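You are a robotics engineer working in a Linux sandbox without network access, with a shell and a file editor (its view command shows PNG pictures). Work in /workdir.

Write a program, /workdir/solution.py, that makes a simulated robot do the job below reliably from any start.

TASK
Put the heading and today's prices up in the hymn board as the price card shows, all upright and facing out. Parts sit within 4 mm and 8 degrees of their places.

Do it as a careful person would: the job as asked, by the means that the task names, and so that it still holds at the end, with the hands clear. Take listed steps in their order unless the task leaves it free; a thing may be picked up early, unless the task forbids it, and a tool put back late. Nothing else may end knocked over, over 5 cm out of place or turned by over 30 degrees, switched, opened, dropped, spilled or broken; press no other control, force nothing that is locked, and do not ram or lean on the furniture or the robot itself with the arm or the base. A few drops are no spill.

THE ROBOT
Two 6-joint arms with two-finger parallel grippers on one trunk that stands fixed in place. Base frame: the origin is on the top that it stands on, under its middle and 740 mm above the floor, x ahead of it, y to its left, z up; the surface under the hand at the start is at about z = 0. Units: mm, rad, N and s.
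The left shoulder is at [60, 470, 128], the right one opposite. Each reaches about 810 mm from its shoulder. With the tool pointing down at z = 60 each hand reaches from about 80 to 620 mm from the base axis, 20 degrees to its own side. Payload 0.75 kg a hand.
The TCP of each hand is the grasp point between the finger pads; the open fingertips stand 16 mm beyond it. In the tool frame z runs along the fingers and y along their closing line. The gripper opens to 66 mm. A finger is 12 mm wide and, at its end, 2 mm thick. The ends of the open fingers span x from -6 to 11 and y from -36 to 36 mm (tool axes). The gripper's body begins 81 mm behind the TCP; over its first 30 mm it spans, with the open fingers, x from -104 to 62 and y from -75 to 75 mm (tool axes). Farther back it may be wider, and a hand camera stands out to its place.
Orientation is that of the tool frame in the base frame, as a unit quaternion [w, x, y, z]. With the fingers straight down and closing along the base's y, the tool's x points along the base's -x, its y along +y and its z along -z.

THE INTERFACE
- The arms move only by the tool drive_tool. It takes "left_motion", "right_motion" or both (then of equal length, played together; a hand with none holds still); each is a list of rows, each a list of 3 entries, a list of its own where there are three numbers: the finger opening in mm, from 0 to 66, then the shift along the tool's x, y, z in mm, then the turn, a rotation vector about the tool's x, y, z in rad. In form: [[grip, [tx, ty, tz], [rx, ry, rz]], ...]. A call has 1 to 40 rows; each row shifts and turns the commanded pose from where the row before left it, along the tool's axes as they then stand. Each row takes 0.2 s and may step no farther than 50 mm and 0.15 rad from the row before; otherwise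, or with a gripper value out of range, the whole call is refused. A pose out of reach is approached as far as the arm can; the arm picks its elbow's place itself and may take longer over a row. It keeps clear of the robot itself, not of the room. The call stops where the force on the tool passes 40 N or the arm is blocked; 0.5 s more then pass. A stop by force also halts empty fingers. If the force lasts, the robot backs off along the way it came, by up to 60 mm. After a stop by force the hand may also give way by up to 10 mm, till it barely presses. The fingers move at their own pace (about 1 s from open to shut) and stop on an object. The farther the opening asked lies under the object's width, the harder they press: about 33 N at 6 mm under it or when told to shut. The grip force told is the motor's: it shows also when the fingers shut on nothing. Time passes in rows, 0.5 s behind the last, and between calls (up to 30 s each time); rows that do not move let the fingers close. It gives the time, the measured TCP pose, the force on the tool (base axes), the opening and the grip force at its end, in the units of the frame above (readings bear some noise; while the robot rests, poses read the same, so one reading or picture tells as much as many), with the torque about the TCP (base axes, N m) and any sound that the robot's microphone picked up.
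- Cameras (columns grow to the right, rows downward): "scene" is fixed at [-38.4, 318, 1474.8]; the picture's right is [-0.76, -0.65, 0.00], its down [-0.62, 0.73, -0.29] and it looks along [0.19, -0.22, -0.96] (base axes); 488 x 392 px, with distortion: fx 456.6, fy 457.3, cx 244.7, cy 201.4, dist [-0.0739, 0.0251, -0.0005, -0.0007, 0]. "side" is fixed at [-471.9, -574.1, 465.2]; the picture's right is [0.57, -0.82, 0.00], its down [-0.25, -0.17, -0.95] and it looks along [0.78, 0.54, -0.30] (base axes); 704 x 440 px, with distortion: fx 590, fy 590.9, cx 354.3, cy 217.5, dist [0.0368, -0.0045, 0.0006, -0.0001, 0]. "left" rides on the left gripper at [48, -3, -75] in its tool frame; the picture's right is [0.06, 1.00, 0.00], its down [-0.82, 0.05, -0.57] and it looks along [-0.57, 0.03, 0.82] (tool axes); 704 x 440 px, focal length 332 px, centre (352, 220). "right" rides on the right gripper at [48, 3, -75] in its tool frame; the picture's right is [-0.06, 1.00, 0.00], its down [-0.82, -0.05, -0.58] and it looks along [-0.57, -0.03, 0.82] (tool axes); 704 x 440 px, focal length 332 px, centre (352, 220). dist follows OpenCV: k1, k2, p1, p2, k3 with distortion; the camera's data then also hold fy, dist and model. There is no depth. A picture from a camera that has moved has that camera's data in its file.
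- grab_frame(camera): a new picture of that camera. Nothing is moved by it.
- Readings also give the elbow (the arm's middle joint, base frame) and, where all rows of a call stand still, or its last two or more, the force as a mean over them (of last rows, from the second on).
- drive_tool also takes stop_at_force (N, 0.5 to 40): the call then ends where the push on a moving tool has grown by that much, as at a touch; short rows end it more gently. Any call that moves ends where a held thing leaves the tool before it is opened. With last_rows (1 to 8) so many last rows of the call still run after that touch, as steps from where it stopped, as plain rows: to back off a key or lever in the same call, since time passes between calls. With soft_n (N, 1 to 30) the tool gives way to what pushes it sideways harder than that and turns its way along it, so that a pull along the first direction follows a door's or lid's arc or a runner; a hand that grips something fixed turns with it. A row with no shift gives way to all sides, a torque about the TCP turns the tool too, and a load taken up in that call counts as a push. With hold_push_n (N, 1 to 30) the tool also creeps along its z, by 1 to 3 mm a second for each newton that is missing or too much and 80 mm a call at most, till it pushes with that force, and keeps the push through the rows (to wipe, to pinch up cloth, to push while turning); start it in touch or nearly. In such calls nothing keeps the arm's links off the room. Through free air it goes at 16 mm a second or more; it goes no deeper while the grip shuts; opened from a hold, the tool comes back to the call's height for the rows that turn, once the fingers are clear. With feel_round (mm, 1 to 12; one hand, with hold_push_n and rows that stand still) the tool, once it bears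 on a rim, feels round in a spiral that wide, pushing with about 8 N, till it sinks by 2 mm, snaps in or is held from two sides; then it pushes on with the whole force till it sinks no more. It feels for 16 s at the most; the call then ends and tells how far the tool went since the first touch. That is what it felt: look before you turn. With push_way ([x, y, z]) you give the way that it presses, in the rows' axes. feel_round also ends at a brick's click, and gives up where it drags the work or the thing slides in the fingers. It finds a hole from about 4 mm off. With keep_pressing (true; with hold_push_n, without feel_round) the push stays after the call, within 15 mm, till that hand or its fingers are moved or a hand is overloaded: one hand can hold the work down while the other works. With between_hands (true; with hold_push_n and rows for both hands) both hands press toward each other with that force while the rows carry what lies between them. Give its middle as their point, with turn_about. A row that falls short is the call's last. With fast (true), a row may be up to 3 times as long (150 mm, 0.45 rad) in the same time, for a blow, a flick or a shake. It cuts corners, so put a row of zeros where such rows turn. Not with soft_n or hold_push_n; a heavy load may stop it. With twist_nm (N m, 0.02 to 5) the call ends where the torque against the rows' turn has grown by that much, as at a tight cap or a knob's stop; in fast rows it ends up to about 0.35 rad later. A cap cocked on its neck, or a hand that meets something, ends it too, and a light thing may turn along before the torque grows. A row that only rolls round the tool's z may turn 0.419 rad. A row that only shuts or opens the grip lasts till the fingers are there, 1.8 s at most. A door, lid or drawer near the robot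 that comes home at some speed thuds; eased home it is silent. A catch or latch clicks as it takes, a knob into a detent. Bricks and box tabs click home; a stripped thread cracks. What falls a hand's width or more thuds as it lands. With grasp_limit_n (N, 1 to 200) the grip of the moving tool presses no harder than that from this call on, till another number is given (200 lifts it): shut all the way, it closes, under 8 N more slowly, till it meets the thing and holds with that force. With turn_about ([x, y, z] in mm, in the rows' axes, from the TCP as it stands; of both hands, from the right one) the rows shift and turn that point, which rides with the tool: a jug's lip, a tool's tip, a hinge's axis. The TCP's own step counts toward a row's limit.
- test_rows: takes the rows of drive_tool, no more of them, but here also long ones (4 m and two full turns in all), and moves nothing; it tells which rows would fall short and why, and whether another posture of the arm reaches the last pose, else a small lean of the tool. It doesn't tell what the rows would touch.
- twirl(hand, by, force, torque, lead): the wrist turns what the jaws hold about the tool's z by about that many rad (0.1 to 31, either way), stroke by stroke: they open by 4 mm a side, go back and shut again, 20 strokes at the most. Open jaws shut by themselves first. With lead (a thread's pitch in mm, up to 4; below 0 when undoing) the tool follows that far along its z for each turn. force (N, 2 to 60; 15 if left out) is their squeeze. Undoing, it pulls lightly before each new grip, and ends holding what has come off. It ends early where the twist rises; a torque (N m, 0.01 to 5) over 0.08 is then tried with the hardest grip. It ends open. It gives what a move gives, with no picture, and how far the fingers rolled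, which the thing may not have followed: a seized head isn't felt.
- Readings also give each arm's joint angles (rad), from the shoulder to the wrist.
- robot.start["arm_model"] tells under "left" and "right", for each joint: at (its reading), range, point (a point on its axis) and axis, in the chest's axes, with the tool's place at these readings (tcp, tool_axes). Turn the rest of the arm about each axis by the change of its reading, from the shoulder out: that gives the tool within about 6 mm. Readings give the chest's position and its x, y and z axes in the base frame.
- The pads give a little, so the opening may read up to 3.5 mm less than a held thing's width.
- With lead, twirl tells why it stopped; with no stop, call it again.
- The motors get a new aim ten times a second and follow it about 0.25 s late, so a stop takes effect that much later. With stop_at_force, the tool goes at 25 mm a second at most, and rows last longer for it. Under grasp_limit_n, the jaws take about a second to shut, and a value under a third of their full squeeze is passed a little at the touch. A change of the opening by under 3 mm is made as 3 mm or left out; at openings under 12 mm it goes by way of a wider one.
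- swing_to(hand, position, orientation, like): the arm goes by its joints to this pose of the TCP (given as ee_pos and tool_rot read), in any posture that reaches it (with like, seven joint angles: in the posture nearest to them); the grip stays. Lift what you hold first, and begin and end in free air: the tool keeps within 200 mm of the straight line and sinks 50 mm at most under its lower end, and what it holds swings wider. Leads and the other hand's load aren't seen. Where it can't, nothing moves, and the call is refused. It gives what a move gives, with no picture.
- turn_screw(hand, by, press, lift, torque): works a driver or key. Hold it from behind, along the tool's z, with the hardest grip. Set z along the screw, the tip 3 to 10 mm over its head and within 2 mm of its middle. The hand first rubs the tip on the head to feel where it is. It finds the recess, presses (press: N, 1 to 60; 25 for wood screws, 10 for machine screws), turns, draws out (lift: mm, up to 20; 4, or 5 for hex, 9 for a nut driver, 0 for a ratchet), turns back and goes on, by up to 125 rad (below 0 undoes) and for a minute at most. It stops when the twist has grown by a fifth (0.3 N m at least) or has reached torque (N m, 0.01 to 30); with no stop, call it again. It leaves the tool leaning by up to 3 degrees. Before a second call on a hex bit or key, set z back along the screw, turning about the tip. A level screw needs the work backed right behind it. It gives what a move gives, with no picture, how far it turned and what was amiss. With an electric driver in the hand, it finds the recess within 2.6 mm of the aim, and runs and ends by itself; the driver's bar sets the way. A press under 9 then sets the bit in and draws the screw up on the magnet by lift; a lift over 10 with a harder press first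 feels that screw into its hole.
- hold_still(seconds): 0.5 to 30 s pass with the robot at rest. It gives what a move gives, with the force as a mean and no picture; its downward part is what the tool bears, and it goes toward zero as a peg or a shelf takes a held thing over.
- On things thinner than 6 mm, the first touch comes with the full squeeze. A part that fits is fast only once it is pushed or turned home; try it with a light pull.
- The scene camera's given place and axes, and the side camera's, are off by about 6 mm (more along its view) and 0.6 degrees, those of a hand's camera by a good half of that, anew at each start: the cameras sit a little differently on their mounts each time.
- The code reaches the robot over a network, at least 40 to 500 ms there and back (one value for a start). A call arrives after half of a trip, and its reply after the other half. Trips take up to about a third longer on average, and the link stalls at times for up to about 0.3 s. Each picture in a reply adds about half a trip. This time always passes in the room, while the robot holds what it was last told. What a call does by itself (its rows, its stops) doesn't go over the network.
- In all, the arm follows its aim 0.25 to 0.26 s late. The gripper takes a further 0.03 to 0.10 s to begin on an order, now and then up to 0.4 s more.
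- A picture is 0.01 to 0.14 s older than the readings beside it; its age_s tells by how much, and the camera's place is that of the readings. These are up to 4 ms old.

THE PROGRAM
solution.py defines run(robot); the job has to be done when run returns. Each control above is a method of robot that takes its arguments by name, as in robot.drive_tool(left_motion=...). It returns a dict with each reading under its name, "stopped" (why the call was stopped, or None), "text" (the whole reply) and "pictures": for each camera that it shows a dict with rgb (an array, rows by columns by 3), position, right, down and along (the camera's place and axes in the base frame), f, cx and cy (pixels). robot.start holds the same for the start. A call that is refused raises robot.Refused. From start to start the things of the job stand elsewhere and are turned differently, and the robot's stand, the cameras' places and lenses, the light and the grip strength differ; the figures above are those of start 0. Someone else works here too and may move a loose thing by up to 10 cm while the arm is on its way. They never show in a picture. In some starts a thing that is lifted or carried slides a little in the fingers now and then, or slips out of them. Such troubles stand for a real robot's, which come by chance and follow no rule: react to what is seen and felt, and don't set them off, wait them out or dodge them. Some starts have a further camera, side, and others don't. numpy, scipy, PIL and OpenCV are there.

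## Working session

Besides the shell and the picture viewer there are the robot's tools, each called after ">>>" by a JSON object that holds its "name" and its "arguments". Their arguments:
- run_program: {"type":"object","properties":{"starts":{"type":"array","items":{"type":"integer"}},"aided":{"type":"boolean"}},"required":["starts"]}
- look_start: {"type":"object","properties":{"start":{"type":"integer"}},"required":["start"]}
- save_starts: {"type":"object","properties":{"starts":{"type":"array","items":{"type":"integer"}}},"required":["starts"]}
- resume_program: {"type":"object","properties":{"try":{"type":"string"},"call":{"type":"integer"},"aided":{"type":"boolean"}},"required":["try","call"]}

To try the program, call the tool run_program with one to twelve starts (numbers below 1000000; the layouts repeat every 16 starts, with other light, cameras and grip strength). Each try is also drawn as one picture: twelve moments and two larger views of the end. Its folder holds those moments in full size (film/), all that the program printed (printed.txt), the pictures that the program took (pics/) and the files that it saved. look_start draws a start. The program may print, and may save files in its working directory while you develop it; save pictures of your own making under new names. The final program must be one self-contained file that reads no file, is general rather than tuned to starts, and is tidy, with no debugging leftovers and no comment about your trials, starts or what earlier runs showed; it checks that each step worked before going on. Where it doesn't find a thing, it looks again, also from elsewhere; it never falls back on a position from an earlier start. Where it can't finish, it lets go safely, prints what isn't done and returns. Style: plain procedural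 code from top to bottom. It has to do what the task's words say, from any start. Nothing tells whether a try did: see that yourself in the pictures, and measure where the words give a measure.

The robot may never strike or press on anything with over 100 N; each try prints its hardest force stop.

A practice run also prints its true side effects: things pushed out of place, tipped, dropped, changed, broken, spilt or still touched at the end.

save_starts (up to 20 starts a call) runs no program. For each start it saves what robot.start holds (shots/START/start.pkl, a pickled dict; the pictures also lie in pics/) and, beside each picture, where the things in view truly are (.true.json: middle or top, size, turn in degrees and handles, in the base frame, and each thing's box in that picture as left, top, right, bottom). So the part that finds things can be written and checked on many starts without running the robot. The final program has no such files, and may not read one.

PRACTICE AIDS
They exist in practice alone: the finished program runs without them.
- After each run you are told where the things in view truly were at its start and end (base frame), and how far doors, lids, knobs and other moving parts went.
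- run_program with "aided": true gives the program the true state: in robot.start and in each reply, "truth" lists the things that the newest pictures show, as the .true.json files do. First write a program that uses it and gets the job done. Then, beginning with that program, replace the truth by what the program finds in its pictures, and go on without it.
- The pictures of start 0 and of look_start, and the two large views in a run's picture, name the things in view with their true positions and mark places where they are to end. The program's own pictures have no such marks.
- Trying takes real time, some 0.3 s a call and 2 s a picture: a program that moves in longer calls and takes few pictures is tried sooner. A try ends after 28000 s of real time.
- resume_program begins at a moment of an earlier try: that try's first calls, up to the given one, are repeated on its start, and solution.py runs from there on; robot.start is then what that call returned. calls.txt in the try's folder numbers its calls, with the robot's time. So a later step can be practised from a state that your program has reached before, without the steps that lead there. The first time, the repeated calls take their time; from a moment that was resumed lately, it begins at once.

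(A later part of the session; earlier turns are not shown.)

View /workdir/v/m.png

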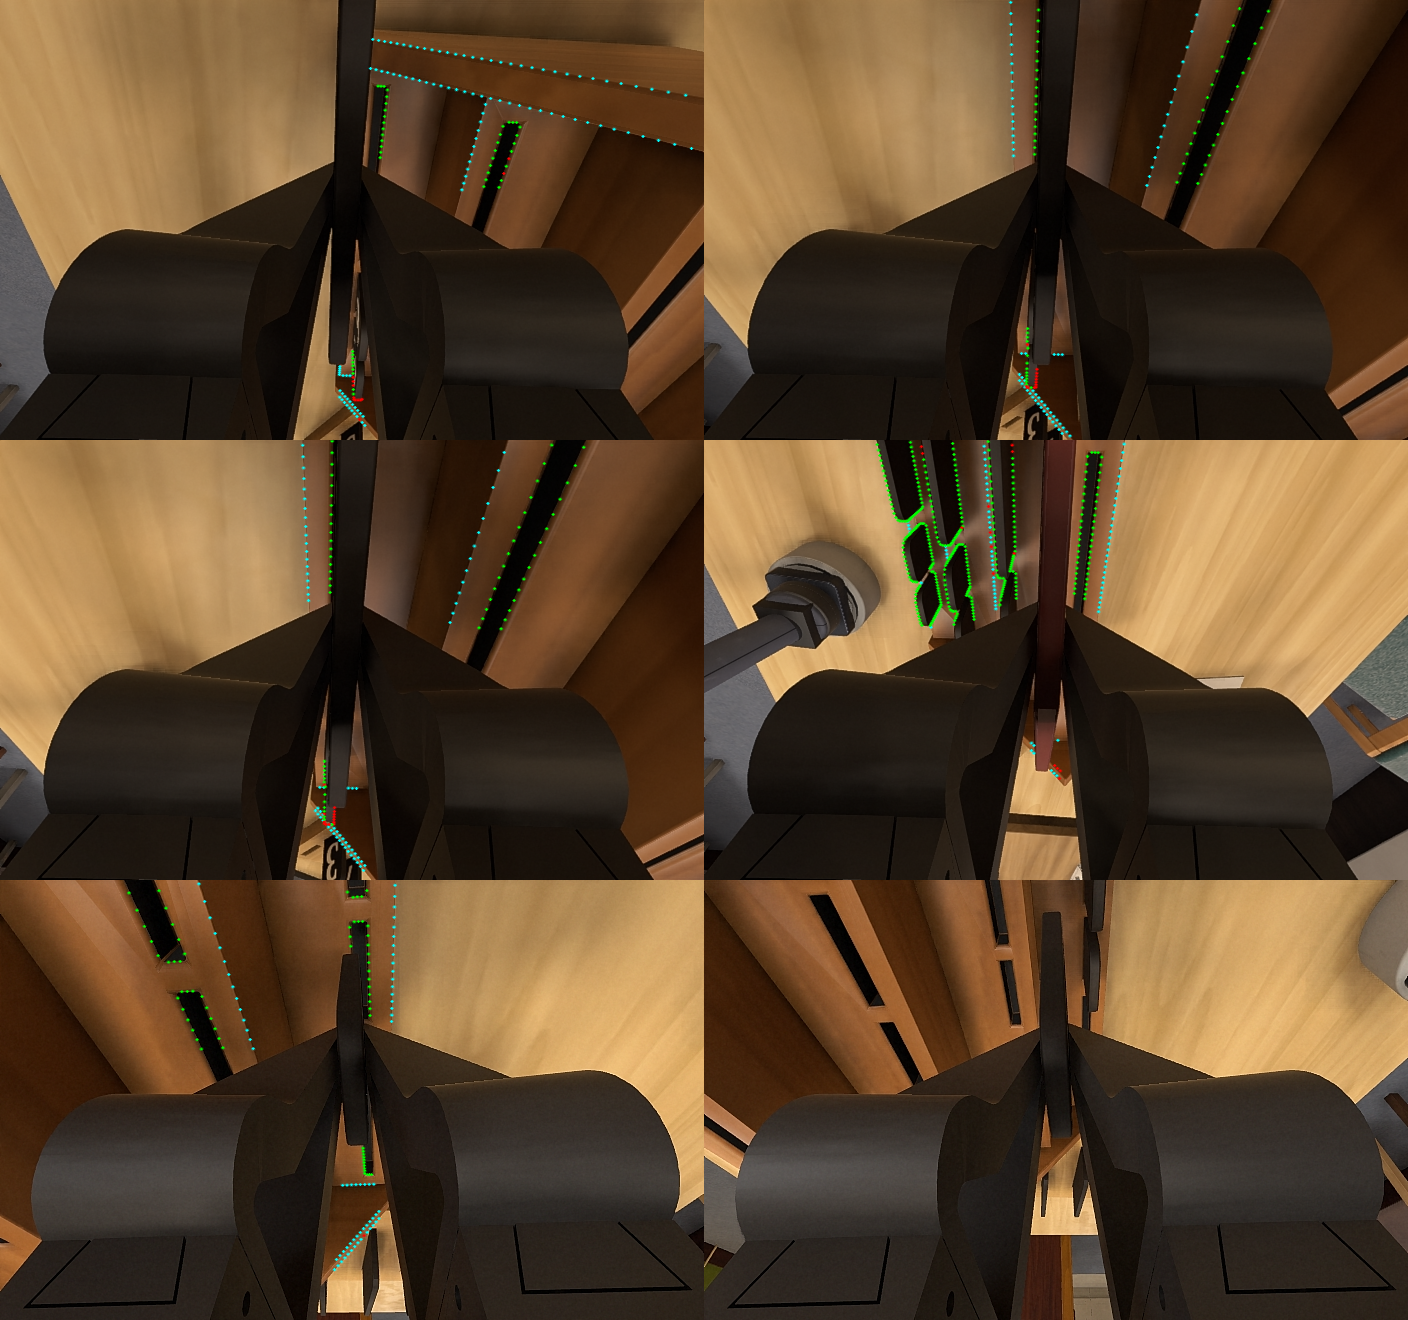

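```bash
cd /workdir && ls && wc -l src/*.py dev.py && cat src/1_base.py src/2_motion.py
```

```text
V.pkl
V2.pkl
an1.py
an2.py
an3.py
ba0.py
blobs.py
card.py
dev.py
dev.txt
e2.py
ed.py
fing.py
fitb.py
fitb2.py
kin.py
lib.py
mk.sh
ml.py
mont.py
mv.py
pics
reach.py
runs
shots
solution.py
src
src_v1
start0
t_a.py
t_b.py
t_ba.py
t_card.py
t_g.py
t_geo.py
t_lens.py
t_m.py
t_p.py
t_park.py
t_r.py
t_scene.py
t_track.py
t_x.py
v
  287 src/1_base.py
  214 src/2_motion.py
  403 src/3_vision.py
   48 src/4_reading.py
  130 src/5_survey.py
  174 src/6_task.py
  102 dev.py
 1358 total
"""Put the heading and the day's prices up in the hymn board, as the price card shows.

The scene camera tells roughly where the board, the two racks and the card stand. The hand
cameras then fit edge models of these things, and one Kalman filter keeps both their places
and the arms' joint errors. The card's words and digits are matched against the plates' faces,
and each plate is taken by its top edge, carried over and lowered into its slot.

A thing's own frame lies on the table: u to the right as seen from its front, v to its back,
z up. A plate's frame lies at the middle of its lower edge. Lengths are in mm.
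"""
from contextlib import suppress
from types import SimpleNamespace

import cv2
import numpy as np
from scipy.ndimage import map_coordinates, maximum_filter
from scipy.optimize import linear_sum_assignment
from scipy.sparse.csgraph import dijkstra
from scipy.spatial import ConvexHull
from scipy.spatial.transform import Rotation

# Plates, slots and furniture.
PLATE_SIZE = {"tile": (42.0, 64.0), "slat": (120.0, 64.0), "heading": (170.0, 88.0)}
TIP = {"tile": 10.0, "slat": 5.0, "heading": 4.0}
THICKNESS = 6.0
SLOT_DEPTH = 12.0
TREAD_Z = [24.0, 76.0, 128.0, 180.0]
TREAD_FRONT = [-88.85, -38.85, 11.15, 61.15]
SLOT_V = [-75.0, -25.0, 25.0, 75.0]
COLUMNS = [("slat", -72.0), ("tile", 25.0), ("tile", 77.0)]
CARD_LEAN = np.radians(30.0)
CARD_COLUMNS = [(-155.5, -0.5), (16.0, 66.4), (74.8, 125.2)]
CARD_ROWS = [(27.0, 76.6), (87.0, 136.6), (147.0, 196.6)]

# The robot.
JOINTS = [0, 1, 3, 4, 5, 6]
JOINT_ERRORS = [0.001, 0.02, 0.025, 0.04, 0.04, 0.08]
JOINT_DRIFT = [0.002, 0.002, 0.002, 0.004, 0.003, 0.004]
CAMERA_ERRORS = [0.006, 0.006, 0.006]
WIDE, AJAR = 66.0, 28.0
FINGER_OUTLINE = np.array([[14.7, 18.1, -20.0], [7.7, 1.5, 16.0], [7.7, 0.0, 16.0],
                           [-2.3, 0.0, 16.0], [-17.0, 4.0, -25.0]])


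# ---------------------------------------------------------------- poses and solids

def rot(vector):
    return cv2.Rodrigues(np.array(vector, float))[0]


def turn_of(matrix):
    return Rotation.from_matrix(matrix).as_rotvec()


def pose(position=(0, 0, 0), turn=(0, 0, 0)):
    result = np.eye(4)
    result[:3, :3] = rot(turn)
    result[:3, 3] = position
    return result


def pose_from(position, axes):
    result = np.eye(4)
    result[:3, :3] = Rotation.from_matrix(axes).as_matrix()
    result[:3, 3] = position
    return result


def inv(frame):
    result = np.eye(4)
    result[:3, :3] = frame[:3, :3].T
    result[:3, 3] = -frame[:3, :3].T @ frame[:3, 3]
    return result


def apply(frame, points):
    return np.asarray(points, float) @ frame[:3, :3].T + frame[:3, 3]


def difference(start, end):
    """The shift and the turn from one pose to another, in the first one's axes."""
    step = inv(start) @ end
    return np.r_[step[:3, 3], turn_of(step[:3, :3])]


def between(start, end, step):
    """Poses along the straight line, about step mm apart, without the first."""
    change = difference(start, end)
    count = int(max(np.linalg.norm(change[:3]), 250 * np.linalg.norm(change[3:])) / step) + 1
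    return [start @ pose(change[:3] * k / count, change[3:] * k / count) for k in range(1, count + 1)]


def grid(*axes):
    return np.array(np.meshgrid(*axes, indexing="ij"), float).reshape(len(axes), -1).T


def solid(points):
    """The convex hull of points: its face planes, and its edges with the two faces at each."""
    points = np.array(points, float)
    hull = ConvexHull(points)
    planes, face = np.unique(hull.equations.round(5) + 0.0, axis=0, return_inverse=True)
    face = face.ravel()
    edges = [[*np.delete(corners, k), face[i], face[other]]
             for i, corners in enumerate(hull.simplices)
             for k, other in enumerate(hull.neighbors[i]) if face[i] < face[other]]
    return SimpleNamespace(points=points, planes=planes, edges=np.array(edges))


def moved(body, frame):
    return SimpleNamespace(points=apply(frame, body.points), planes=body.planes @ inv(frame), edges=body.edges)


def first_hit(bodies, origin, rays):
    """For each ray, the multiple of it at which it first enters one of the solids."""
    nearest = np.full(len(rays), np.inf)
    for body in bodies:
        rate = rays @ body.planes[:, :3].T + 1e-12
        reach = -(body.planes @ np.r_[origin, 1]) / rate
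        enter = np.where(rate < 0, reach, 0).max(1)
        leave = np.where(rate > 0, reach, np.inf).min(1)
        nearest = np.minimum(nearest, np.where(enter < leave, enter, np.inf))
    return nearest


def plate_solid(kind):
    width, height = PLATE_SIZE[kind]
    if kind == "heading":
        half = [(width / 2, 0), (width / 2, 52.8), (0, height)]
    else:
        radius = 11.0
        half = [(width / 2, 0)] + [(width / 2 - radius * (1 - np.cos(a)), height - radius * (1 - np.sin(a)))
                                   for a in np.linspace(0, np.pi / 2, 5)]
    return solid(np.unique([(s * u, t * THICKNESS / 2, z) for u, z in half for s in (-1, 1) for t in (-1, 1)], axis=0))


PLATES = {kind: plate_solid(kind) for kind in PLATE_SIZE}


# ---------------------------------------------------------------- models of the things

def new_slot(kind, u, v, top, filled):
    return SimpleNamespace(kind=kind, frame=pose([u, v, top - SLOT_DEPTH]), filled=filled, writing=None)


def line(start, end, dark_side, signed=True, weight=1.0):
    """A straight edge. An unsigned one may be darker on either side."""
    return np.r_[start, end, dark_side, signed, weight].astype(float)


def rim_lines(slot):
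    """The outline of a slot's dark lining, just under its bevel."""
    u, v, z = PLATE_SIZE[slot.kind][0] / 2 + 0.75, 3.6, SLOT_DEPTH - 1
    lines = []
    for s in (-1, 1):
        lines.append(line(*apply(slot.frame, [[-u, s * v, z], [u, s * v, z]]), [0, -s, 0]))
        lines.append(line(*apply(slot.frame, [[s * u, -2.4, z], [s * u, 2.4, z]]), [-s, 0, 0], weight=2.0))
    return lines


def new_thing(name, index, slots, solids, lines):
    return SimpleNamespace(name=name, index=np.arange(index, index + 3), slots=slots, solids=solids, lines=lines,
                           scene_place=None)


def board_model(index):
    slots = [new_slot(kind, u, SLOT_V[row], TREAD_Z[row], False) for row in range(3) for kind, u in COLUMNS]
    slots.append(new_slot("heading", 0, SLOT_V[3], TREAD_Z[3], False))
    inner, outer, back = 145.0, 156.8, 88.8
    solids, lines = [], [rim for slot in slots for rim in rim_lines(slot)]
    for front, rear, z in zip(TREAD_FRONT, TREAD_FRONT[1:] + [back], TREAD_Z):
        solids.append(solid(grid([-inner, inner], [front + 0.5, back - 0.5], [0, z - 1.6])))
        lines.append(line([-inner, front, z], [inner, front, z], [0, 1, 1], False, 0.6))
        lines += [line([s * inner, front + 2, z], [s * inner, rear - 2, z], [s, 0, 0], False, 0.6) for s in (-1, 1)]
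    lines.append(line([-inner, back, TREAD_Z[3]], [inner, back, TREAD_Z[3]], [0, -1, -1], False, 0.6))
    cheek = [(-92, 0), (-92, 33.5), (78, 219.2), (93, 205), (93, 0)]
    for s in (-1, 1):
        solids.append(solid([(s * u, v, z) for u in (inner + 0.5, outer - 0.5) for v, z in cheek]))
        lines += [line([s * u, -89, 38], [s * u, 76.6, 218.8], [-s, 0, 0], False, 0.3) for u in (inner, outer)]
    return new_thing("hymn board", index, slots, solids, lines)


def rack_model(name, index, size, slots):
    base = solid(grid([-size[0] / 2, size[0] / 2], [-size[1] / 2, size[1] / 2], [0, 16.4]))
    corners = np.array([[-1, -1], [1, -1], [1, 1], [-1, 1], [-1, -1]]) * size / 2
    lines = [line([*a, 18], [*b, 18], [*(a + b), 0], False, 0.05) for a, b in zip(corners, corners[1:])]
    return new_thing(name, index, [new_slot(kind, u, v, 18.0, True) for kind, u, v in slots], [base], lines)


def on_card(u, s):
    """The point of the card's face that lies s up its slope."""
    return np.stack(np.broadcast_arrays(u, np.sin(CARD_LEAN) * s, np.cos(CARD_LEAN) * s), -1)


def card_model(index):
    lines = []
    for left, right in CARD_COLUMNS:
        for low, high in CARD_ROWS:
            lines += [line(on_card(left + 6, s), on_card(right - 6, s), on_card(0, way), weight=0.05)
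                      for s, way in ((low, 1), (high, -1))]
            lines += [line(on_card(u, low + 6), on_card(u, high - 6), [way, 0, 0], weight=0.05)
                      for u, way in ((left, 1), (right, -1))]
    body = solid([(u, v, z) for u in (-210, 210) for v, z in ((2, 0), (195, 0), (155, 265))])
    return new_thing("price card", index, [], [body], lines)


def plates_in(thing, but=None):
    return [moved(PLATES[slot.kind], slot.frame) for slot in thing.slots if slot.filled and slot is not but]


def thing_pose(thing, state):
    x, y, yaw = state[thing.index]
    return pose([x, y, 0], [0, 0, yaw])


# ---------------------------------------------------------------- kinematics

def new_arm(start, hand):
    model, chest = start["arm_model"][hand], np.array(start["chest position"])
    axes = np.array(model["axis"])[JOINTS]
    arm = SimpleNamespace(
        hand=hand, side=1 if hand == "left" else -1,
        zero=np.array(model["at"])[JOINTS], axes=axes / np.linalg.norm(axes, axis=1)[:, None],
        points=np.array(model["point"])[JOINTS] + chest, limits=np.array(model["range"])[JOINTS],
        tool=pose_from(model["tcp"] + chest, np.array(model["tool_axes"]).T),
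        grip=WIDE, way=np.zeros(6), bias=np.zeros((3, 6)), held=None, in_hand=None, seen=set(),
        state=np.zeros(21), covariance=np.diag(np.r_[JOINT_ERRORS, CAMERA_ERRORS, np.ones(12)] ** 2))
    take_readings(arm, start)
    arm.command = arm.read.copy()
    arm.lens = arm.eye = inv(arm.read) @ camera_pose(start["pictures"][hand])
    return arm


def take_readings(arm, reply):
    w, x, y, z = reply[arm.hand + "_tool_rot"]
    arm.read = pose(reply[arm.hand + "_ee_pos"], Rotation.from_quat([x, y, z, w]).as_rotvec())
    arm.joints = inverse(arm, arm.read, np.array(reply[arm.hand + "_joint angles"])[JOINTS])[0]
    arm.opening = reply[arm.hand + "_opening"]


def links(arm, joints):
    """The tool's pose, and the axis and a point of each joint."""
    turn, shift = np.eye(3), np.zeros(3)
    axes, points = np.empty((6, 3)), np.empty((6, 3))
    for k, angle in enumerate(joints - arm.zero):
        axes[k], points[k] = turn @ arm.axes[k], turn @ arm.points[k] + shift
        turn = turn @ rot(arm.axes[k] * angle)
        shift = points[k] - turn @ arm.points[k]
    frame = np.eye(4)
    frame[:3, :3], frame[:3, 3] = turn, shift
    return frame @ arm.tool, axes, points


def forward(arm, joints):
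    return links(arm, joints)[0]


def inverse(arm, target, seed=None):
    """Joint angles for a pose of the tool, and whether they reach it well within their range."""
    if seed is None:
        wrist = apply(target, [0, 0, -200]) - arm.points[0]
        bearing, facing = np.arctan2(wrist[1], wrist[0]), np.arctan2(target[1, 0], target[0, 0])
        seed = [-arm.side * bearing, 0, 1.5, 0, 1.6, arm.side * ((facing - bearing) % (2 * np.pi) - np.pi)]
    joints = np.array(seed, float)
    for _ in range(30):
        tool, axes, points = links(arm, joints)
        error = np.r_[target[:3, 3] - tool[:3, 3], 200 * turn_of(target[:3, :3] @ tool[:3, :3].T)]
        if np.abs(error).max() < 0.01:
            low, high = arm.limits.T
            return joints, bool((joints > low + 0.15).all() and (joints < high - 0.1).all() and joints[4] > 0.25)
        rates = np.c_[np.cross(axes, tool[:3, 3] - points), 200 * axes].T
        step = np.linalg.solve(rates.T @ rates + 10 * np.eye(6), rates.T @ error)
        joints += step * min(1, 0.4 / np.abs(step).max())
    return joints, False


def tool_pose(arm):
    """Where the tool truly is, as far as the pictures have shown the joints' errors."""
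    return forward(arm, arm.joints + arm.state[:6])


def joints_for(arm, target, seed=None):
    """The joint readings at which the tool truly has this pose."""
    error = arm.state[:6]
    joints, reached = inverse(arm, target, None if seed is None else seed + error)
    return joints - error, reached




# ---------------------------------------------------------------- moving an arm

class Trouble(Exception):
    """A step didn't work."""


class NoView(Trouble):
    """None of the views asked for can be reached."""


class Dropped(Trouble):
    """The plate has left the fingers."""


def lag(arm, joints, way):
    """How far each joint's command has to lie beyond the joint to bring it there in that way."""
    reach = np.linalg.norm(forward(arm, joints)[:2, 3] - arm.points[0, :2]) - 380
    load = np.array([0, -13.2 - 0.062 * reach, -10.5, 0, -1.5, 0])
    friction = np.array([5.4, 10.1 + 0.013 * reach, 7.5, 2.7, 2.5, 5.5])
    return (load + way * friction) / 1000 + arm.bias[way.astype(int), np.arange(6)]


def joint_distance(change):
    """About how far a change of the joints moves the hand."""
    return np.linalg.norm(change * [500, 500, 450, 250, 250, 250], axis=-1)


def note_motion(arm, reply):
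    """Take over a move's readings. The joints' errors drift a little with the way gone."""
    before = arm.joints
    take_readings(arm, reply)
    travel = np.linalg.norm(arm.joints - before)
    arm.covariance[range(6), range(6)] += 0.0006 ** 2 + np.square(JOINT_DRIFT) * travel
    arm.force = np.array(reply[arm.hand + "_wrist_force"])


def swing(job, arm, joints):
    """Go to these joint angles through free air, which also tells where the command stands."""
    target = forward(arm, joints)
    x, y, z, w = Rotation.from_matrix(target[:3, :3]).as_quat().tolist()
    reply = job.robot.swing_to(hand=arm.hand, position=target[:3, 3].tolist(), orientation=[w, x, y, z],
                               like=np.insert(joints, 2, 0).tolist())
    note_motion(arm, reply)
    arm.command, arm.way = target, np.zeros(6)


def send(job, arm, commands):
    """Play commanded poses as rows."""
    for first in range(0, len(commands), 40):
        rows = []
        for command in commands[first:first + 40]:
            step = difference(arm.command, command)
            rows.append([float(arm.grip), step[:3].tolist(), step[3:].tolist()])
            arm.command = command
        reply = job.robot.drive_tool(**{arm.hand + "_motion": rows})
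        note_motion(arm, reply)
        if reply["stopped"]:
            swing(job, arm, arm.joints + lag(arm, arm.joints, np.zeros(6)))
        if arm.held and arm.opening < 1.5:
            arm.held = None
            raise Dropped("it slipped out of the fingers")
        if reply["stopped"]:
            raise Trouble(f"the {arm.hand} arm was stopped: {reply['stopped']}")


def drive(job, arm, path, free=True):
    """Follow a path of joint angles, making up for friction. In free air, learn from what is left."""
    commands, last = [arm.command], arm.joints
    for joints in path:
        moving = np.abs(joints - last) > 0.0007
        arm.way = np.where(moving, np.sign(joints - last), arm.way)
        last = np.where(moving, joints, last)
        commands += between(commands[-1], forward(arm, last + lag(arm, last, arm.way)), 36)
    send(job, arm, commands[1:] + commands[-1:])
    if free:
        arm.bias[arm.way.astype(int), np.arange(6)] += 0.6 * np.clip(last - arm.joints, -0.005, 0.005)
        arm.bias = np.clip(arm.bias, -0.012, 0.012)


def glide(job, arm, targets, step=10, free=True):
    """Take the tool along straight lines through these poses."""
    path, poses = [arm.joints], [tool_pose(arm)] + targets
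    for start, end in zip(poses, poses[1:]):
        for target in between(start, end, step):
            joints, reached = joints_for(arm, target, path[-1])
            if not reached:
                raise Trouble(f"the {arm.hand} arm can't reach")
            path.append(joints)
    drive(job, arm, path[1:], free)


def set_grip(job, arm, opening):
    arm.grip = opening
    send(job, arm, [arm.command])
    if abs(arm.opening - opening) > 3:
        send(job, arm, [arm.command] * 2)


# ---------------------------------------------------------------- keeping clear

def box_points(xs, ys, zs):
    """Points on the faces of a box, 12 mm apart at the most."""
    points = grid(*[np.linspace(low, high, int(np.ceil((high - low) / 12)) + 1) for low, high in (xs, ys, zs)])
    return points[((points == points.min(0)) | (points == points.max(0))).any(1)]


HAND_BODY = np.r_[box_points((-24, 24), (-75, 75), (-90, -78)), box_points((45, 66), (-10, 10), (-87, -65)),
                  box_points((-104, -55), (-22, 22), (-133, -97)), box_points((-36, 36), (-36, 36), (-240, -100))[::3]]
FINGER_BODY = np.array([(x, y, z) for back, front, outer, z in ((-2, 8, 2, 16), (-6, 10, 7, 4), (-11, 13, 13, -8),
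                                                                (-17, 15, 18, -20), (-22, 22, 22, -32), (-28, 28, 25, -45),
                                                                (-28, 28, 25, -60))
                        for x in (back, (back + front) / 2, front) for y in (0, outer / 2, outer)])


def hand_points(opening, held=None, in_hand=None):
    """Points on the hand, and on the plate that it holds."""
    finger = FINGER_BODY + [0, opening / 2, 0]
    points = np.r_[HAND_BODY, finger, finger * [1, -1, 1]]
    if held:
        width, height = PLATE_SIZE[held]
        plate = box_points((-width / 2, width / 2), (-THICKNESS / 2, THICKNESS / 2), (0, min(height, 64)))
        points = np.r_[points, apply(in_hand, plate)]
    return points


def obstacles(job, arm, but=None):
    """The face planes of all that stands about, and where each solid's planes begin.

    What the arm's own camera hasn't seen yet counts as larger.
    """
    planes = [body.planes for body in job.fixed]
    for thing in job.things:
        if thing.scene_place is not None:
            doubt = [0, 0, 0, 0 if thing.name in arm.seen else 10]
            planes += [moved(body, thing_pose(thing, arm.state)).planes - doubt
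                       for body in thing.solids + plates_in(thing, but)]
    return np.concatenate(planes), np.cumsum([0] + [len(each) for each in planes[:-1]])


def clearance(room, points, tool):
    planes, firsts = room
    planes = (planes @ tool).astype(np.float32)
    return np.maximum.reduceat(planes[:, :3] @ points.T.astype(np.float32) + planes[:, 3:], firsts).min()


def carried_points(arm):
    return hand_points(max(arm.grip, arm.opening), arm.held, arm.in_hand)


def waypoints(job, arm, joints):
    """Joint angles that lead away from a pose: upward, to the board's front and towards the shoulder."""
    tool = forward(arm, joints)
    front = -thing_pose(job.board, arm.state)[:3, 1]
    inward = (arm.points[0] - tool[:3, 3]) * [1, 1, 0]
    inward /= np.linalg.norm(inward)
    shifts = [aside + [0, 0, up] for up in (0, 15, 35, 60, 100, 150, 210)
              for aside in (0 * front, 50 * front, 110 * front, 70 * inward, 140 * inward)]
    found = [inverse(arm, pose(shift) @ tool, joints) for shift in shifts[1:]]
    raised = [joints - [0, angle, 0, 0, 0, 0] for angle in (0.1, 0.25, 0.5)]
    return [each for each, reached in found if reached] + raised + [np.r_[joints[0], -0.2, 1.1, 0, 1.7, joints[5]]]


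def route(job, arm, target, margin):
    """The shortest clear way to a pose over some waypoints, as joint angles at its corners, or None."""
    goal, reached = joints_for(arm, target)
    if not reached:
        return None
    room, points = obstacles(job, arm), carried_points(arm)
    ends = [(end[:3, 3], margin + 2 - clearance(room, points, end)) for end in (tool_pose(arm), target)]

    def spare_room(joints):
        tool = forward(arm, joints + arm.state[:6])
        slack = max(0, *(max(0, lack) * (1 - np.linalg.norm(tool[:3, 3] - end) / 150) for end, lack in ends))
        return clearance(room, points, tool) - margin + slack

    def is_clear(a, b):
        gone, length = 0, joint_distance(b - a)
        while gone < length:
            spare = spare_room(a + (b - a) * gone / length)
            if spare < 0:
                return False
            gone += max(10, 0.8 * spare)
        return True

    nodes = [each for end in (arm.joints, goal) for each in waypoints(job, arm, end) if spare_room(each) > 0]
    nodes = np.array([arm.joints, goal] + nodes)
    cost, checked = joint_distance(nodes[:, None] - nodes) + 25, set()
    for _ in range(400):
        before = dijkstra(cost, indices=1, return_predecessors=True)[1]
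        if before[0] < 0:
            break
        way = [0]
        while way[-1] != 1:
            way.append(before[way[-1]])
        for a, b in zip(way, way[1:]):
            if (a, b) not in checked and not is_clear(nodes[a], nodes[b]):
                cost[a, b] = cost[b, a] = np.inf
                break
            checked.add((a, b))
        else:
            return nodes[way]
    return None


def travel(job, arm, target, margin=14):
    """Go to a pose through free air. False where there is no clear way."""
    way = route(job, arm, target, margin)
    if way is None:
        return False
    drive(job, arm, [joints for a, b in zip(way, way[1:])
                     for joints in np.linspace(a, b, int(joint_distance(b - a) / 30) + 2)[1:]])
    return True
```

```bash
cd /workdir && cat src/3_vision.py
```

```text
# ---------------------------------------------------------------- pictures and edges

def camera_pose(picture):
    return pose_from(picture["position"], np.c_[picture["right"], picture["down"], picture["along"]])


def project(picture, camera, points):
    """Pixels of points, with NaN for those behind the camera."""
    local = apply(inv(camera), points)
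    flat = local[..., :2] / np.where(local[..., 2:] > 10, local[..., 2:], np.nan)
    if "dist" in picture:
        k1, k2, p1, p2, k3 = picture["dist"]
        x, y = flat[..., 0], flat[..., 1]
        r2 = x * x + y * y
        radial = 1 + r2 * (k1 + r2 * (k2 + r2 * k3))
        flat = np.stack([x * radial + 2 * p1 * x * y + p2 * (r2 + 2 * x * x),
                         y * radial + p1 * (r2 + 2 * y * y) + 2 * p2 * x * y], -1)
    return flat * [picture["f"], picture.get("fy", picture["f"])] + [picture["cx"] - 0.5, picture["cy"] - 0.5]


def rays_through(picture, camera, pixels):
    flat = (pixels - [picture["cx"] - 0.5, picture["cy"] - 0.5]) / picture["f"]
    return np.c_[flat, np.ones(len(flat))] @ camera[:3, :3].T


def sample(image, pixels, outside=0.0):
    pixels = np.nan_to_num(pixels, nan=-9.0)
    return map_coordinates(image, [pixels[..., 1], pixels[..., 0]], order=1, cval=outside)


def blur(image, sigma):
    return cv2.GaussianBlur(np.asarray(image, np.float32), (0, 0), sigma)


def finger_corners(opening):
    return [(FINGER_OUTLINE + [0, opening / 2, 0]) * [1, s, 1] for s in (-1, 1)]


def free_area(arm, picture):
    """1 where a hand camera's picture isn't covered by the fingers."""
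    height, width = picture["rgb"].shape[:2]
    covered = np.zeros((height, width), np.uint8)
    for border, corners in zip((0, width), finger_corners(arm.opening)):
        outer, heel, top, low, inner = project(picture, arm.eye, corners)
        shoulder = heel + (outer - heel) * 35 / (outer - heel)[1]
        foot = low + (inner - low) * (height - low[1]) / (inner - low)[1]
        outline = [top, heel, shoulder, (border, shoulder[1]), (border, height), foot, low]
        cv2.fillPoly(covered, [np.int32(outline)], 1)
    return 1.0 - cv2.dilate(covered, np.ones((11, 11)))


def new_shot(arm, picture):
    """A hand camera's picture, with its red part brought to an even brightness."""
    red = picture["rgb"][..., 0].astype(float)
    red = blur(220 * (red / max(60, np.percentile(red, 92))) ** 1.5, 0.7)
    return SimpleNamespace(picture=picture, red=red, free=free_area(arm, picture), joints=arm.joints.copy())


def take_shot(job, arm):
    picture = job.robot.grab_frame(camera=arm.hand)["pictures"][arm.hand]
    arm.joints = inverse(arm, camera_pose(picture) @ inv(arm.lens), arm.joints)[0]
    return new_shot(arm, picture)


def silhouette(body, eye, weight):
    """The edges of a dark solid that form its outline as seen from a point."""
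    facing = body.planes @ np.r_[eye, 1] > 0
    middle = body.points.mean(0)
    return [line(body.points[a], body.points[b], middle - body.points[a], True, weight)
            for a, b, one, other in body.edges if facing[one] != facing[other]]


def edge_points(picture, camera, lines):
    """Points along the lines, with their pixels and the normals towards the dark side."""
    lines = np.array(lines)
    along = lines[:, 3:6] - lines[:, :3]
    length = np.linalg.norm(along, axis=1)
    counts = np.where(length < 4.5, 1, np.maximum(3, length // 3.5)).astype(int)
    which = np.repeat(np.arange(len(lines)), counts)
    part = np.concatenate([(np.arange(count) + 0.5) / count for count in counts])
    points = lines[which, :3] + along[which] * part[:, None]
    pixels = project(picture, camera, points)
    tangent = project(picture, camera, points + 1e-3 * along[which]) - pixels
    normals = tangent[:, ::-1] * [-1, 1] / (np.linalg.norm(tangent, axis=1)[:, None] + 1e-12)
    darker = project(picture, camera, points + 1e-3 * lines[which, 6:9]) - pixels
    normals *= np.sign((darker * normals).sum(1))[:, None]
    return SimpleNamespace(points=points, pixels=pixels, normals=normals,
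                           signed=lines[which, 9] > 0, weight=lines[which, 10])


def only(edges, keep):
    return SimpleNamespace(**{name: values[keep] for name, values in vars(edges).items()})


def visible_edges(shot, camera, lines, light, dark):
    """The edge points that show in a shot: not hidden, and with no dark solid beside them."""
    edges = edge_points(shot.picture, camera, lines)
    eye = camera[:3, 3]
    beside = [edges.pixels + reach * edges.normals for reach in (-4, 4)]
    edges = only(edges, (sample(shot.free, beside[0]) > 0.9) & (sample(shot.free, beside[1]) > 0.9))
    rays = edges.points - eye
    keep = first_hit(light + dark, eye, rays) > 1 - 0.3 / np.linalg.norm(rays, axis=1)
    for reach in (2.5, 6):
        rays = rays_through(shot.picture, camera, edges.pixels - reach * edges.normals)
        keep &= first_hit(dark, eye, rays) >= first_hit(light, eye, rays)
    return only(edges, keep)


def edge_offsets(image, edges, reach):
    """How far along its normal each edge point's edge lies in the image, and whether one was found."""
    steps = np.arange(-reach - 1, reach + 1.01, 0.5)
    profile = sample(image, edges.pixels[:, None] + edges.normals[:, None] * steps[:, None], np.nan)
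    fall = profile[:, :-2] - profile[:, 2:]
    fall = np.nan_to_num(np.where(edges.signed[:, None], fall, np.abs(fall)))
    peaks = fall * (fall == maximum_filter(fall, (1, 3)))
    best = (peaks * np.exp(-0.6 * (steps[1:-1] / reach) ** 2))[:, 1:-1].argmax(1) + 1
    rows = np.arange(len(best))
    before, peak, after = fall[rows, best - 1], fall[rows, best], fall[rows, best + 1]
    offsets = steps[1:-1][best] + 0.25 * np.clip((after - before) / (2 * peak - before - after + 1e-6), -1, 1)
    return offsets, peaks[rows, best] > np.where(edges.signed, 5, 3)


def edge_rates(picture, camera, edges):
    """How the edge points move along their normals as the camera shifts and turns."""
    local = apply(inv(camera), edges.points)
    slope = picture["f"] * np.c_[edges.normals, -(edges.normals * local[:, :2]).sum(1) / local[:, 2]] / local[:, 2:]
    return np.c_[-slope, np.cross(slope, local)]


def fit_edges(shot, camera_at, edges_at, covariance, change, reaches):
    """Fit a state's change, whose prior has this covariance, to the edges in a shot."""
    prior = np.linalg.inv(covariance)
    for reach in reaches:
        camera = camera_at(change)
        edges = edges_at(camera)
        offsets, found = edge_offsets(shot.red, edges, reach)
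        found &= edges.signed | (reach < 6)
        if found.sum() < 6:
            return SimpleNamespace(change=change, covariance=covariance, share=0.0, count=0, surprise=0.0)
        motion = np.array([difference(camera, camera_at(change + 1e-4 * unit)) for unit in np.eye(len(change))]).T / 1e-4
        rates = edge_rates(shot.picture, camera, edges) @ motion
        step = np.zeros(len(change))
        for _ in range(6):
            miss = offsets - rates @ step
            weight = found * edges.weight / (1 + (miss / max(0.7, reach / 4)) ** 2) / max(1, reach / 3) ** 2
            information = prior + rates.T @ (rates * weight[:, None])
            step = np.linalg.solve(information, rates.T @ (weight * offsets) - prior @ change)
        change = change + step
    good = found & (np.abs(offsets - rates @ step) < 1.5)
    return SimpleNamespace(change=change, covariance=np.linalg.inv(information), count=good.sum(),
                           share=edges.weight @ good / (edges.weight @ (edges.signed | good) + 1e-6),
                           surprise=np.sqrt(change @ prior @ change))


def darkening(image, sigma):
    """The image's slope towards the dark, as two pictures."""
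    smooth = blur(np.log(image + 20), sigma)
    return [-cv2.Sobel(smooth, cv2.CV_32F, *order) * sigma / 3 for order in ((1, 0), (0, 1))]


def edge_match(slopes, pixels, normals):
    """How well each of several sets of pixels lies on edges with these normals."""
    height, width = slopes[0].shape
    inside = (pixels > 0).all(-1) & (pixels < [width - 1, height - 1]).all(-1)
    columns, rows = np.moveaxis(np.where(inside[..., None], pixels + 0.5, 0).astype(int), -1, 0)
    fall = slopes[0][rows, columns] * normals[:, 0] + slopes[1][rows, columns] * normals[:, 1]
    return (np.clip(fall, -0.1, 0.5) * inside).sum(-1)


def calibrate_camera(arm, shots):
    """Find how a hand's camera sits on its mount from the open fingers' outline."""
    picture = shots[0].picture
    shot = SimpleNamespace(picture=picture, red=np.mean([each.red for each in shots], 0))
    lines = []
    for s, (outer, heel, top, low, inner) in zip((-1, 1), finger_corners(arm.opening)):
        lines += [line(heel + 0.1 * (outer - heel), heel + 0.7 * (outer - heel), [-1, 0, -1]),
                  line(top + 0.15 * (low - top), top + 0.85 * (low - top), [0, s, 0], weight=2.0),
                  line(low + 0.1 * (inner - low), low + 0.9 * (inner - low), [0, s, 0])]
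    edges = edge_points(picture, arm.lens, lines)
    shifts = grid(np.arange(-9, 9, 0.5), np.arange(-9, 9, 0.5), np.arange(-16, 16, 1.0))
    match = edge_match(darkening(shot.red, 1.5), project(picture, arm.lens, edges.points - shifts[:, None]), edges.normals)
    fit = fit_edges(shot, lambda shift: pose(shift) @ arm.lens, lambda camera: edge_points(picture, camera, lines),
                    25 * np.eye(3), shifts[match.argmax()], (4, 3, 2))
    if fit.share > 0.7:
        arm.eye = pose(fit.change) @ arm.lens
    return fit.share > 0.7


# ---------------------------------------------------------------- following things with a hand's camera

def eye_pose(arm, state):
    """The camera on the tool. The fingers' outline leaves a small turn about the fingertips open."""
    return pose([0, 0, 12], state[6:9]) @ pose([0, 0, -12]) @ arm.eye


def camera_in(thing, arm, shot, state):
    tool = forward(arm, shot.joints + state[:6])
    return inv(thing_pose(thing, state)) @ tool @ eye_pose(arm, state)


def thing_edges(thing, arm, shot, camera):
    dark = plates_in(thing)
    weight = 0.1 if thing.name == "hymn board" else 0.6
    lines = list(thing.lines) + [each for body in dark for each in silhouette(body, camera[:3, 3], weight)]
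    if arm.held:
        dark.append(moved(PLATES[arm.held], camera @ inv(arm.eye) @ arm.in_hand))
    return visible_edges(shot, camera, lines, thing.solids, dark)


def likely_cameras(thing, arm, shot, camera, span):
    """Camera poses that bring the thing's edges onto the picture's, for it lying up to span mm off."""
    edges = thing_edges(thing, arm, shot, camera)
    edges = only(edges, np.flatnonzero(edges.signed)[::max(1, edges.signed.sum() // 200)])
    if len(edges.points) < 10:
        return []
    middle = edges.points.mean(0)
    steps = np.arange(-span, span, np.linalg.norm(middle - camera[:3, 3]) / 110)
    shifts = grid(steps, steps, [0])
    yaws = np.radians(np.arange(-12, 12.1, 2))
    slopes = [slope * shot.free for slope in darkening(shot.red, 2.0)]
    turns = [pose(middle, [0, 0, yaw]) @ pose(-middle) for yaw in yaws]
    match = np.array([edge_match(slopes, project(shot.picture, camera, apply(turn, edges.points) + shifts[:, None]),
                                 edges.normals) for turn in turns])
    cube = match.reshape(len(yaws), len(steps), len(steps))
    peaks = np.flatnonzero(cube == maximum_filter(cube, 5))
    best = peaks[np.argsort(-match.ravel()[peaks])[:6]]
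    return [inv(pose(shifts[k % len(shifts)]) @ turns[k // len(shifts)]) @ camera for k in best]


def track(thing, arm, shot, span=0):
    """Update the filter from a shot of a thing; with a span, search that far for it first."""
    index = np.r_[:9, thing.index]
    covariance = arm.covariance[np.ix_(index, index)]

    def camera_at(change):
        state = arm.state.copy()
        state[index] += change
        return camera_in(thing, arm, shot, state)

    def fit_from(change, reaches):
        return fit_edges(shot, camera_at, lambda camera: thing_edges(thing, arm, shot, camera), covariance, change, reaches)

    fits = [fit_from(np.zeros(12), (12, 8, 5, 3, 2))]
    if span:
        camera = camera_at(np.zeros(12))
        motion = np.array([difference(camera, camera_at(1e-4 * unit)) for unit in np.eye(12)]).T / 1e-4
        gain = covariance @ motion.T @ np.linalg.inv(motion @ covariance @ motion.T + np.diag([0.01] * 3 + [1e-7] * 3))
        fits += [fit_from(gain @ difference(camera, other), (18, 13, 9, 5, 3, 2))
                 for other in likely_cameras(thing, arm, shot, camera, span)]
    fits = [fit for fit in fits if fit.share > 0.7 and fit.count > 25 and fit.surprise < 6]
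    if not fits:
        return False
    fit = max(fits, key=lambda fit: fit.count * fit.share ** 3)
    spread = arm.covariance[:, index] @ np.linalg.inv(covariance)
    arm.state += spread @ fit.change
    arm.covariance += spread @ (fit.covariance - covariance) @ spread.T
    arm.seen.add(thing.name)
    return True


def fit_held(arm, shot):
    """Find where the plate lies between the fingers, from its outline as seen edge-on."""
    eye = eye_pose(arm, arm.state)

    def in_hand_at(change):
        return pose(change[:3], change[3:]) @ arm.in_hand

    def edges_at(camera):
        lines = np.array(silhouette(PLATES[arm.held], camera[:3, 3], 0.2))
        lines[np.abs(lines[:, 1] - lines[:, 4]) > 1, 10] = 2.0
        edges = edge_points(shot.picture, camera, lines)
        return only(edges, sample(shot.free, edges.pixels) > 0.9)

    fit = fit_edges(shot, lambda change: inv(in_hand_at(change)) @ eye, edges_at,
                    np.diag([2, 0.4, 4, 0.006, 0.04, 0.006]) ** 2, np.zeros(6), (16, 10, 5, 3, 2))
    if fit.share > 0.6:
        arm.in_hand = in_hand_at(fit.change)
    return fit.share > 0.6


# ---------------------------------------------------------------- finding things with the scene camera

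def ring(half_u, half_v, z, centre_v=0):
    return np.r_[grid([-half_u, half_u], np.linspace(-half_v, half_v, 14) + centre_v, [z]),
                 grid(np.linspace(-half_u, half_u, 14), [centre_v - half_v, centre_v + half_v], [z])]


def scene_pattern(thing):
    """Triples of a feature's name, points that have it and points that lack it."""
    if thing.name == "price card":
        margin = np.r_[grid([-195, -180, 180, 195], np.arange(20, 290, 30)), grid(np.arange(-160, 161, 40), [292])]
        panel = np.r_[grid([-160, 160], np.arange(27, 210, 30)), grid(np.arange(-140, 141, 35), [21, 82, 142, 202])]
        around = np.r_[grid([-225, 225], np.arange(20, 290, 30)), grid(np.arange(-200, 201, 40), [-20])]
        return [("white", on_card(*margin.T), on_card(*np.r_[panel, around].T))]
    marks, gaps = [], []
    for slot in thing.slots:
        half = PLATE_SIZE[slot.kind][0] / 2 - 5
        across = np.linspace(-half, half, int(half / 8) + 2)
        marks.append(apply(slot.frame, grid(across, [0], [32, 56] if slot.filled else [SLOT_DEPTH])))
        gaps.append(apply(slot.frame, grid(across, [-11, 11, 20, 30], [SLOT_DEPTH])))
    marks, gaps = np.concatenate(marks), np.concatenate(gaps)
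    if thing.name == "hymn board":
        treads = np.concatenate([grid(np.linspace(-138, 138, 12), [v + 4, v + 28], [z])
                                 for v, z in zip(TREAD_FRONT, TREAD_Z)])
        return [("dark", marks, gaps), ("brown", treads, ring(170, 105, 0))]
    half_u, half_v = thing.solids[0].points.max(0)[:2]
    return [("dark", marks, np.r_[gaps, ring(half_u, half_v, 18), ring(half_u + 15, half_v + 15, 0)])]


def scene_features(job, picture):
    """Pictures of how dark, brown and white the scene is beside the table, with the arms left out."""
    camera = camera_pose(picture)
    rgb = blur(picture["rgb"], 0.7) + 1
    table = project(picture, camera, grid(np.arange(50, 600, 20), np.arange(-450, 451, 20), [0]))
    colours = np.array([sample(rgb[..., k], table) for k in range(3)]).T
    rgb /= np.median(colours[colours[:, 0] >= np.percentile(colours[:, 0], 60)], 0)
    features = {"dark": np.clip(1.6 * (0.8 - rgb[..., 0]), 0, 1),
                "brown": np.clip((0.96 - rgb[..., 1] / rgb[..., 0]) / 0.12, 0, 1) * (rgb[..., 0] > 0.3),
                "white": np.clip((rgb[..., 2] / rgb[..., 0] - 1.1) / 0.4, 0, 1) * np.clip(5 * rgb[..., 0] - 3, 0, 1)}
    covered = np.zeros(rgb.shape[:2], np.uint8)
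    for arm in job.arms:
        tool, _, points = links(arm, arm.joints)
        chain = np.r_[points, [apply(tool, [0, 0, -60])]]
        for a, b in zip(chain, chain[1:]):
            ends = np.int32(project(picture, camera, [a, b]))
            cv2.line(covered, tuple(ends[0]), tuple(ends[1]), 1, int(90 * picture["f"] / np.linalg.norm(a - camera[:3, 3])))
    return {name: np.where(covered, np.nan, image).astype(np.float32) for name, image in features.items()}


def scan(thing, picture, features, middle, xs, ys, yaws):
    """The best match of a thing's pattern over a grid of places, and that place."""
    camera = camera_pose(picture)
    pitch, margin = xs[1] - xs[0], int(300 / (xs[1] - xs[0]))
    plane = grid(*[values[0] + pitch * np.arange(-margin, len(values) + margin) for values in (xs, ys)])
    eye = apply(inv(pose([*middle[:2], 0], [0, 0, middle[2]])), camera[:3, 3])
    layers, scores = {}, np.zeros((len(yaws), len(xs), len(ys)), np.float32)
    for name, marks, gaps in scene_pattern(thing):
        gaps = gaps[first_hit(plates_in(thing) + thing.solids[4:], eye, gaps - eye) > 0.999]
        for points, sign in ((marks, 1), (gaps, -1)):
            for z in set(points[:, 2]):
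                if (name, z) not in layers:
                    seen = sample(features[name], project(picture, camera, np.c_[plane, np.full(len(plane), z)]), np.nan)
                    layers[name, z] = np.nan_to_num(seen, nan=0.2).reshape(len(xs) + 2 * margin, -1)
            for score, yaw in zip(scores, yaws):
                cells = np.rint(apply(pose(turn=[0, 0, yaw]), points)[:, :2] / pitch).astype(int) + margin
                total = sum(layers[name, z][i:i + len(xs), j:j + len(ys)] for (i, j), z in zip(cells, points[:, 2]))
                score += total * (sign / len(points))
    k, i, j = np.unravel_index(scores.argmax(), scores.shape)
    return scores.max() / len(scene_pattern(thing)), np.array([xs[i], ys[j], yaws[k]])


def scan_near(thing, picture, features, place, shift, pitch, turn, step):
    near = np.arange(-shift, shift + 0.1, pitch)
    return scan(thing, picture, features, place, place[0] + near, place[1] + near,
                place[2] + np.radians(np.arange(-turn, turn + 0.1, step)))


def find_in_scene(thing, picture, features):
    """A thing's place in the scene picture, or None unless that beats the place where it stood."""
    if thing.scene_place is None:
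        side = {"slat rack": 1, "number rack": -1}.get(thing.name, 0)
        xs, ys = np.arange(40, 720, 5.0), np.arange(-600 if side < 1 else -50, 600 if side > -1 else 50, 5.0)
        _, place = scan(thing, picture, features, [300, 300 * side, -np.pi / 2], xs, ys, np.radians(np.arange(-150, -29, 4)))
        least = 0.2
    else:
        _, place = scan_near(thing, picture, features, thing.scene_place, 120, 5, 32, 4)
        least = max(0.2, scan_near(thing, picture, features, thing.scene_place, 7.5, 2.5, 3, 1.5)[0] + 0.08)
    score, place = scan_near(thing, picture, features, place, 15, 2.5, 6, 1)
    return place if score > least else None


def look_round(job):
    """Put what the scene camera shows at a new place into the filters. Tells which things those are."""
    picture = job.robot.grab_frame(camera="scene")["pictures"]["scene"]
    features, news = scene_features(job, picture), []
    for thing in job.things:
        place = find_in_scene(thing, picture, features)
        if place is None:
            continue
        thing.scene_place = place
        news.append(thing.name)
        for arm in job.arms:
            arm.seen.discard(thing.name)
            arm.state[thing.index] = place
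            arm.covariance[thing.index, :] = arm.covariance[:, thing.index] = 0
            arm.covariance[thing.index, thing.index] = [18.0 ** 2, 18.0 ** 2, 0.05 ** 2]
    return news


def new_job(robot):
    job = SimpleNamespace(robot=robot, arms=[new_arm(robot.start, "left"), new_arm(robot.start, "right")])
    job.board = board_model(9)
    job.slats = rack_model("slat rack", 12, (200, 230), [("slat", 0, v) for v in (-100, -50, 0, 50)] + [("heading", 0, 100)])
    job.tiles = rack_model("number rack", 15, (190, 160), [("tile", u, v) for v in (-60, 0, 60) for u in (-60, 0, 60)])
    job.card = card_model(18)
    job.things = [job.board, job.slats, job.tiles, job.card]
    job.fixed = [solid(grid([-900, 900], [-900, 900], [-100, 0])), solid(grid([-52, 52], [-52, 52], [0, 65])),
                 solid(np.r_[grid([-40, 40], [-36, 36], [65, 100]), grid([-240, -175], [-30, 30], [700])])]
    job.fixed += [solid(grid([-20, 140], arm.points[0, 1] + [-80, 80], [0, 20])) for arm in job.arms]
    job.fixed += [solid(grid([10, 110], arm.points[0, 1] + [-50, 50], [0, 160])) for arm in job.arms]
    return job
```

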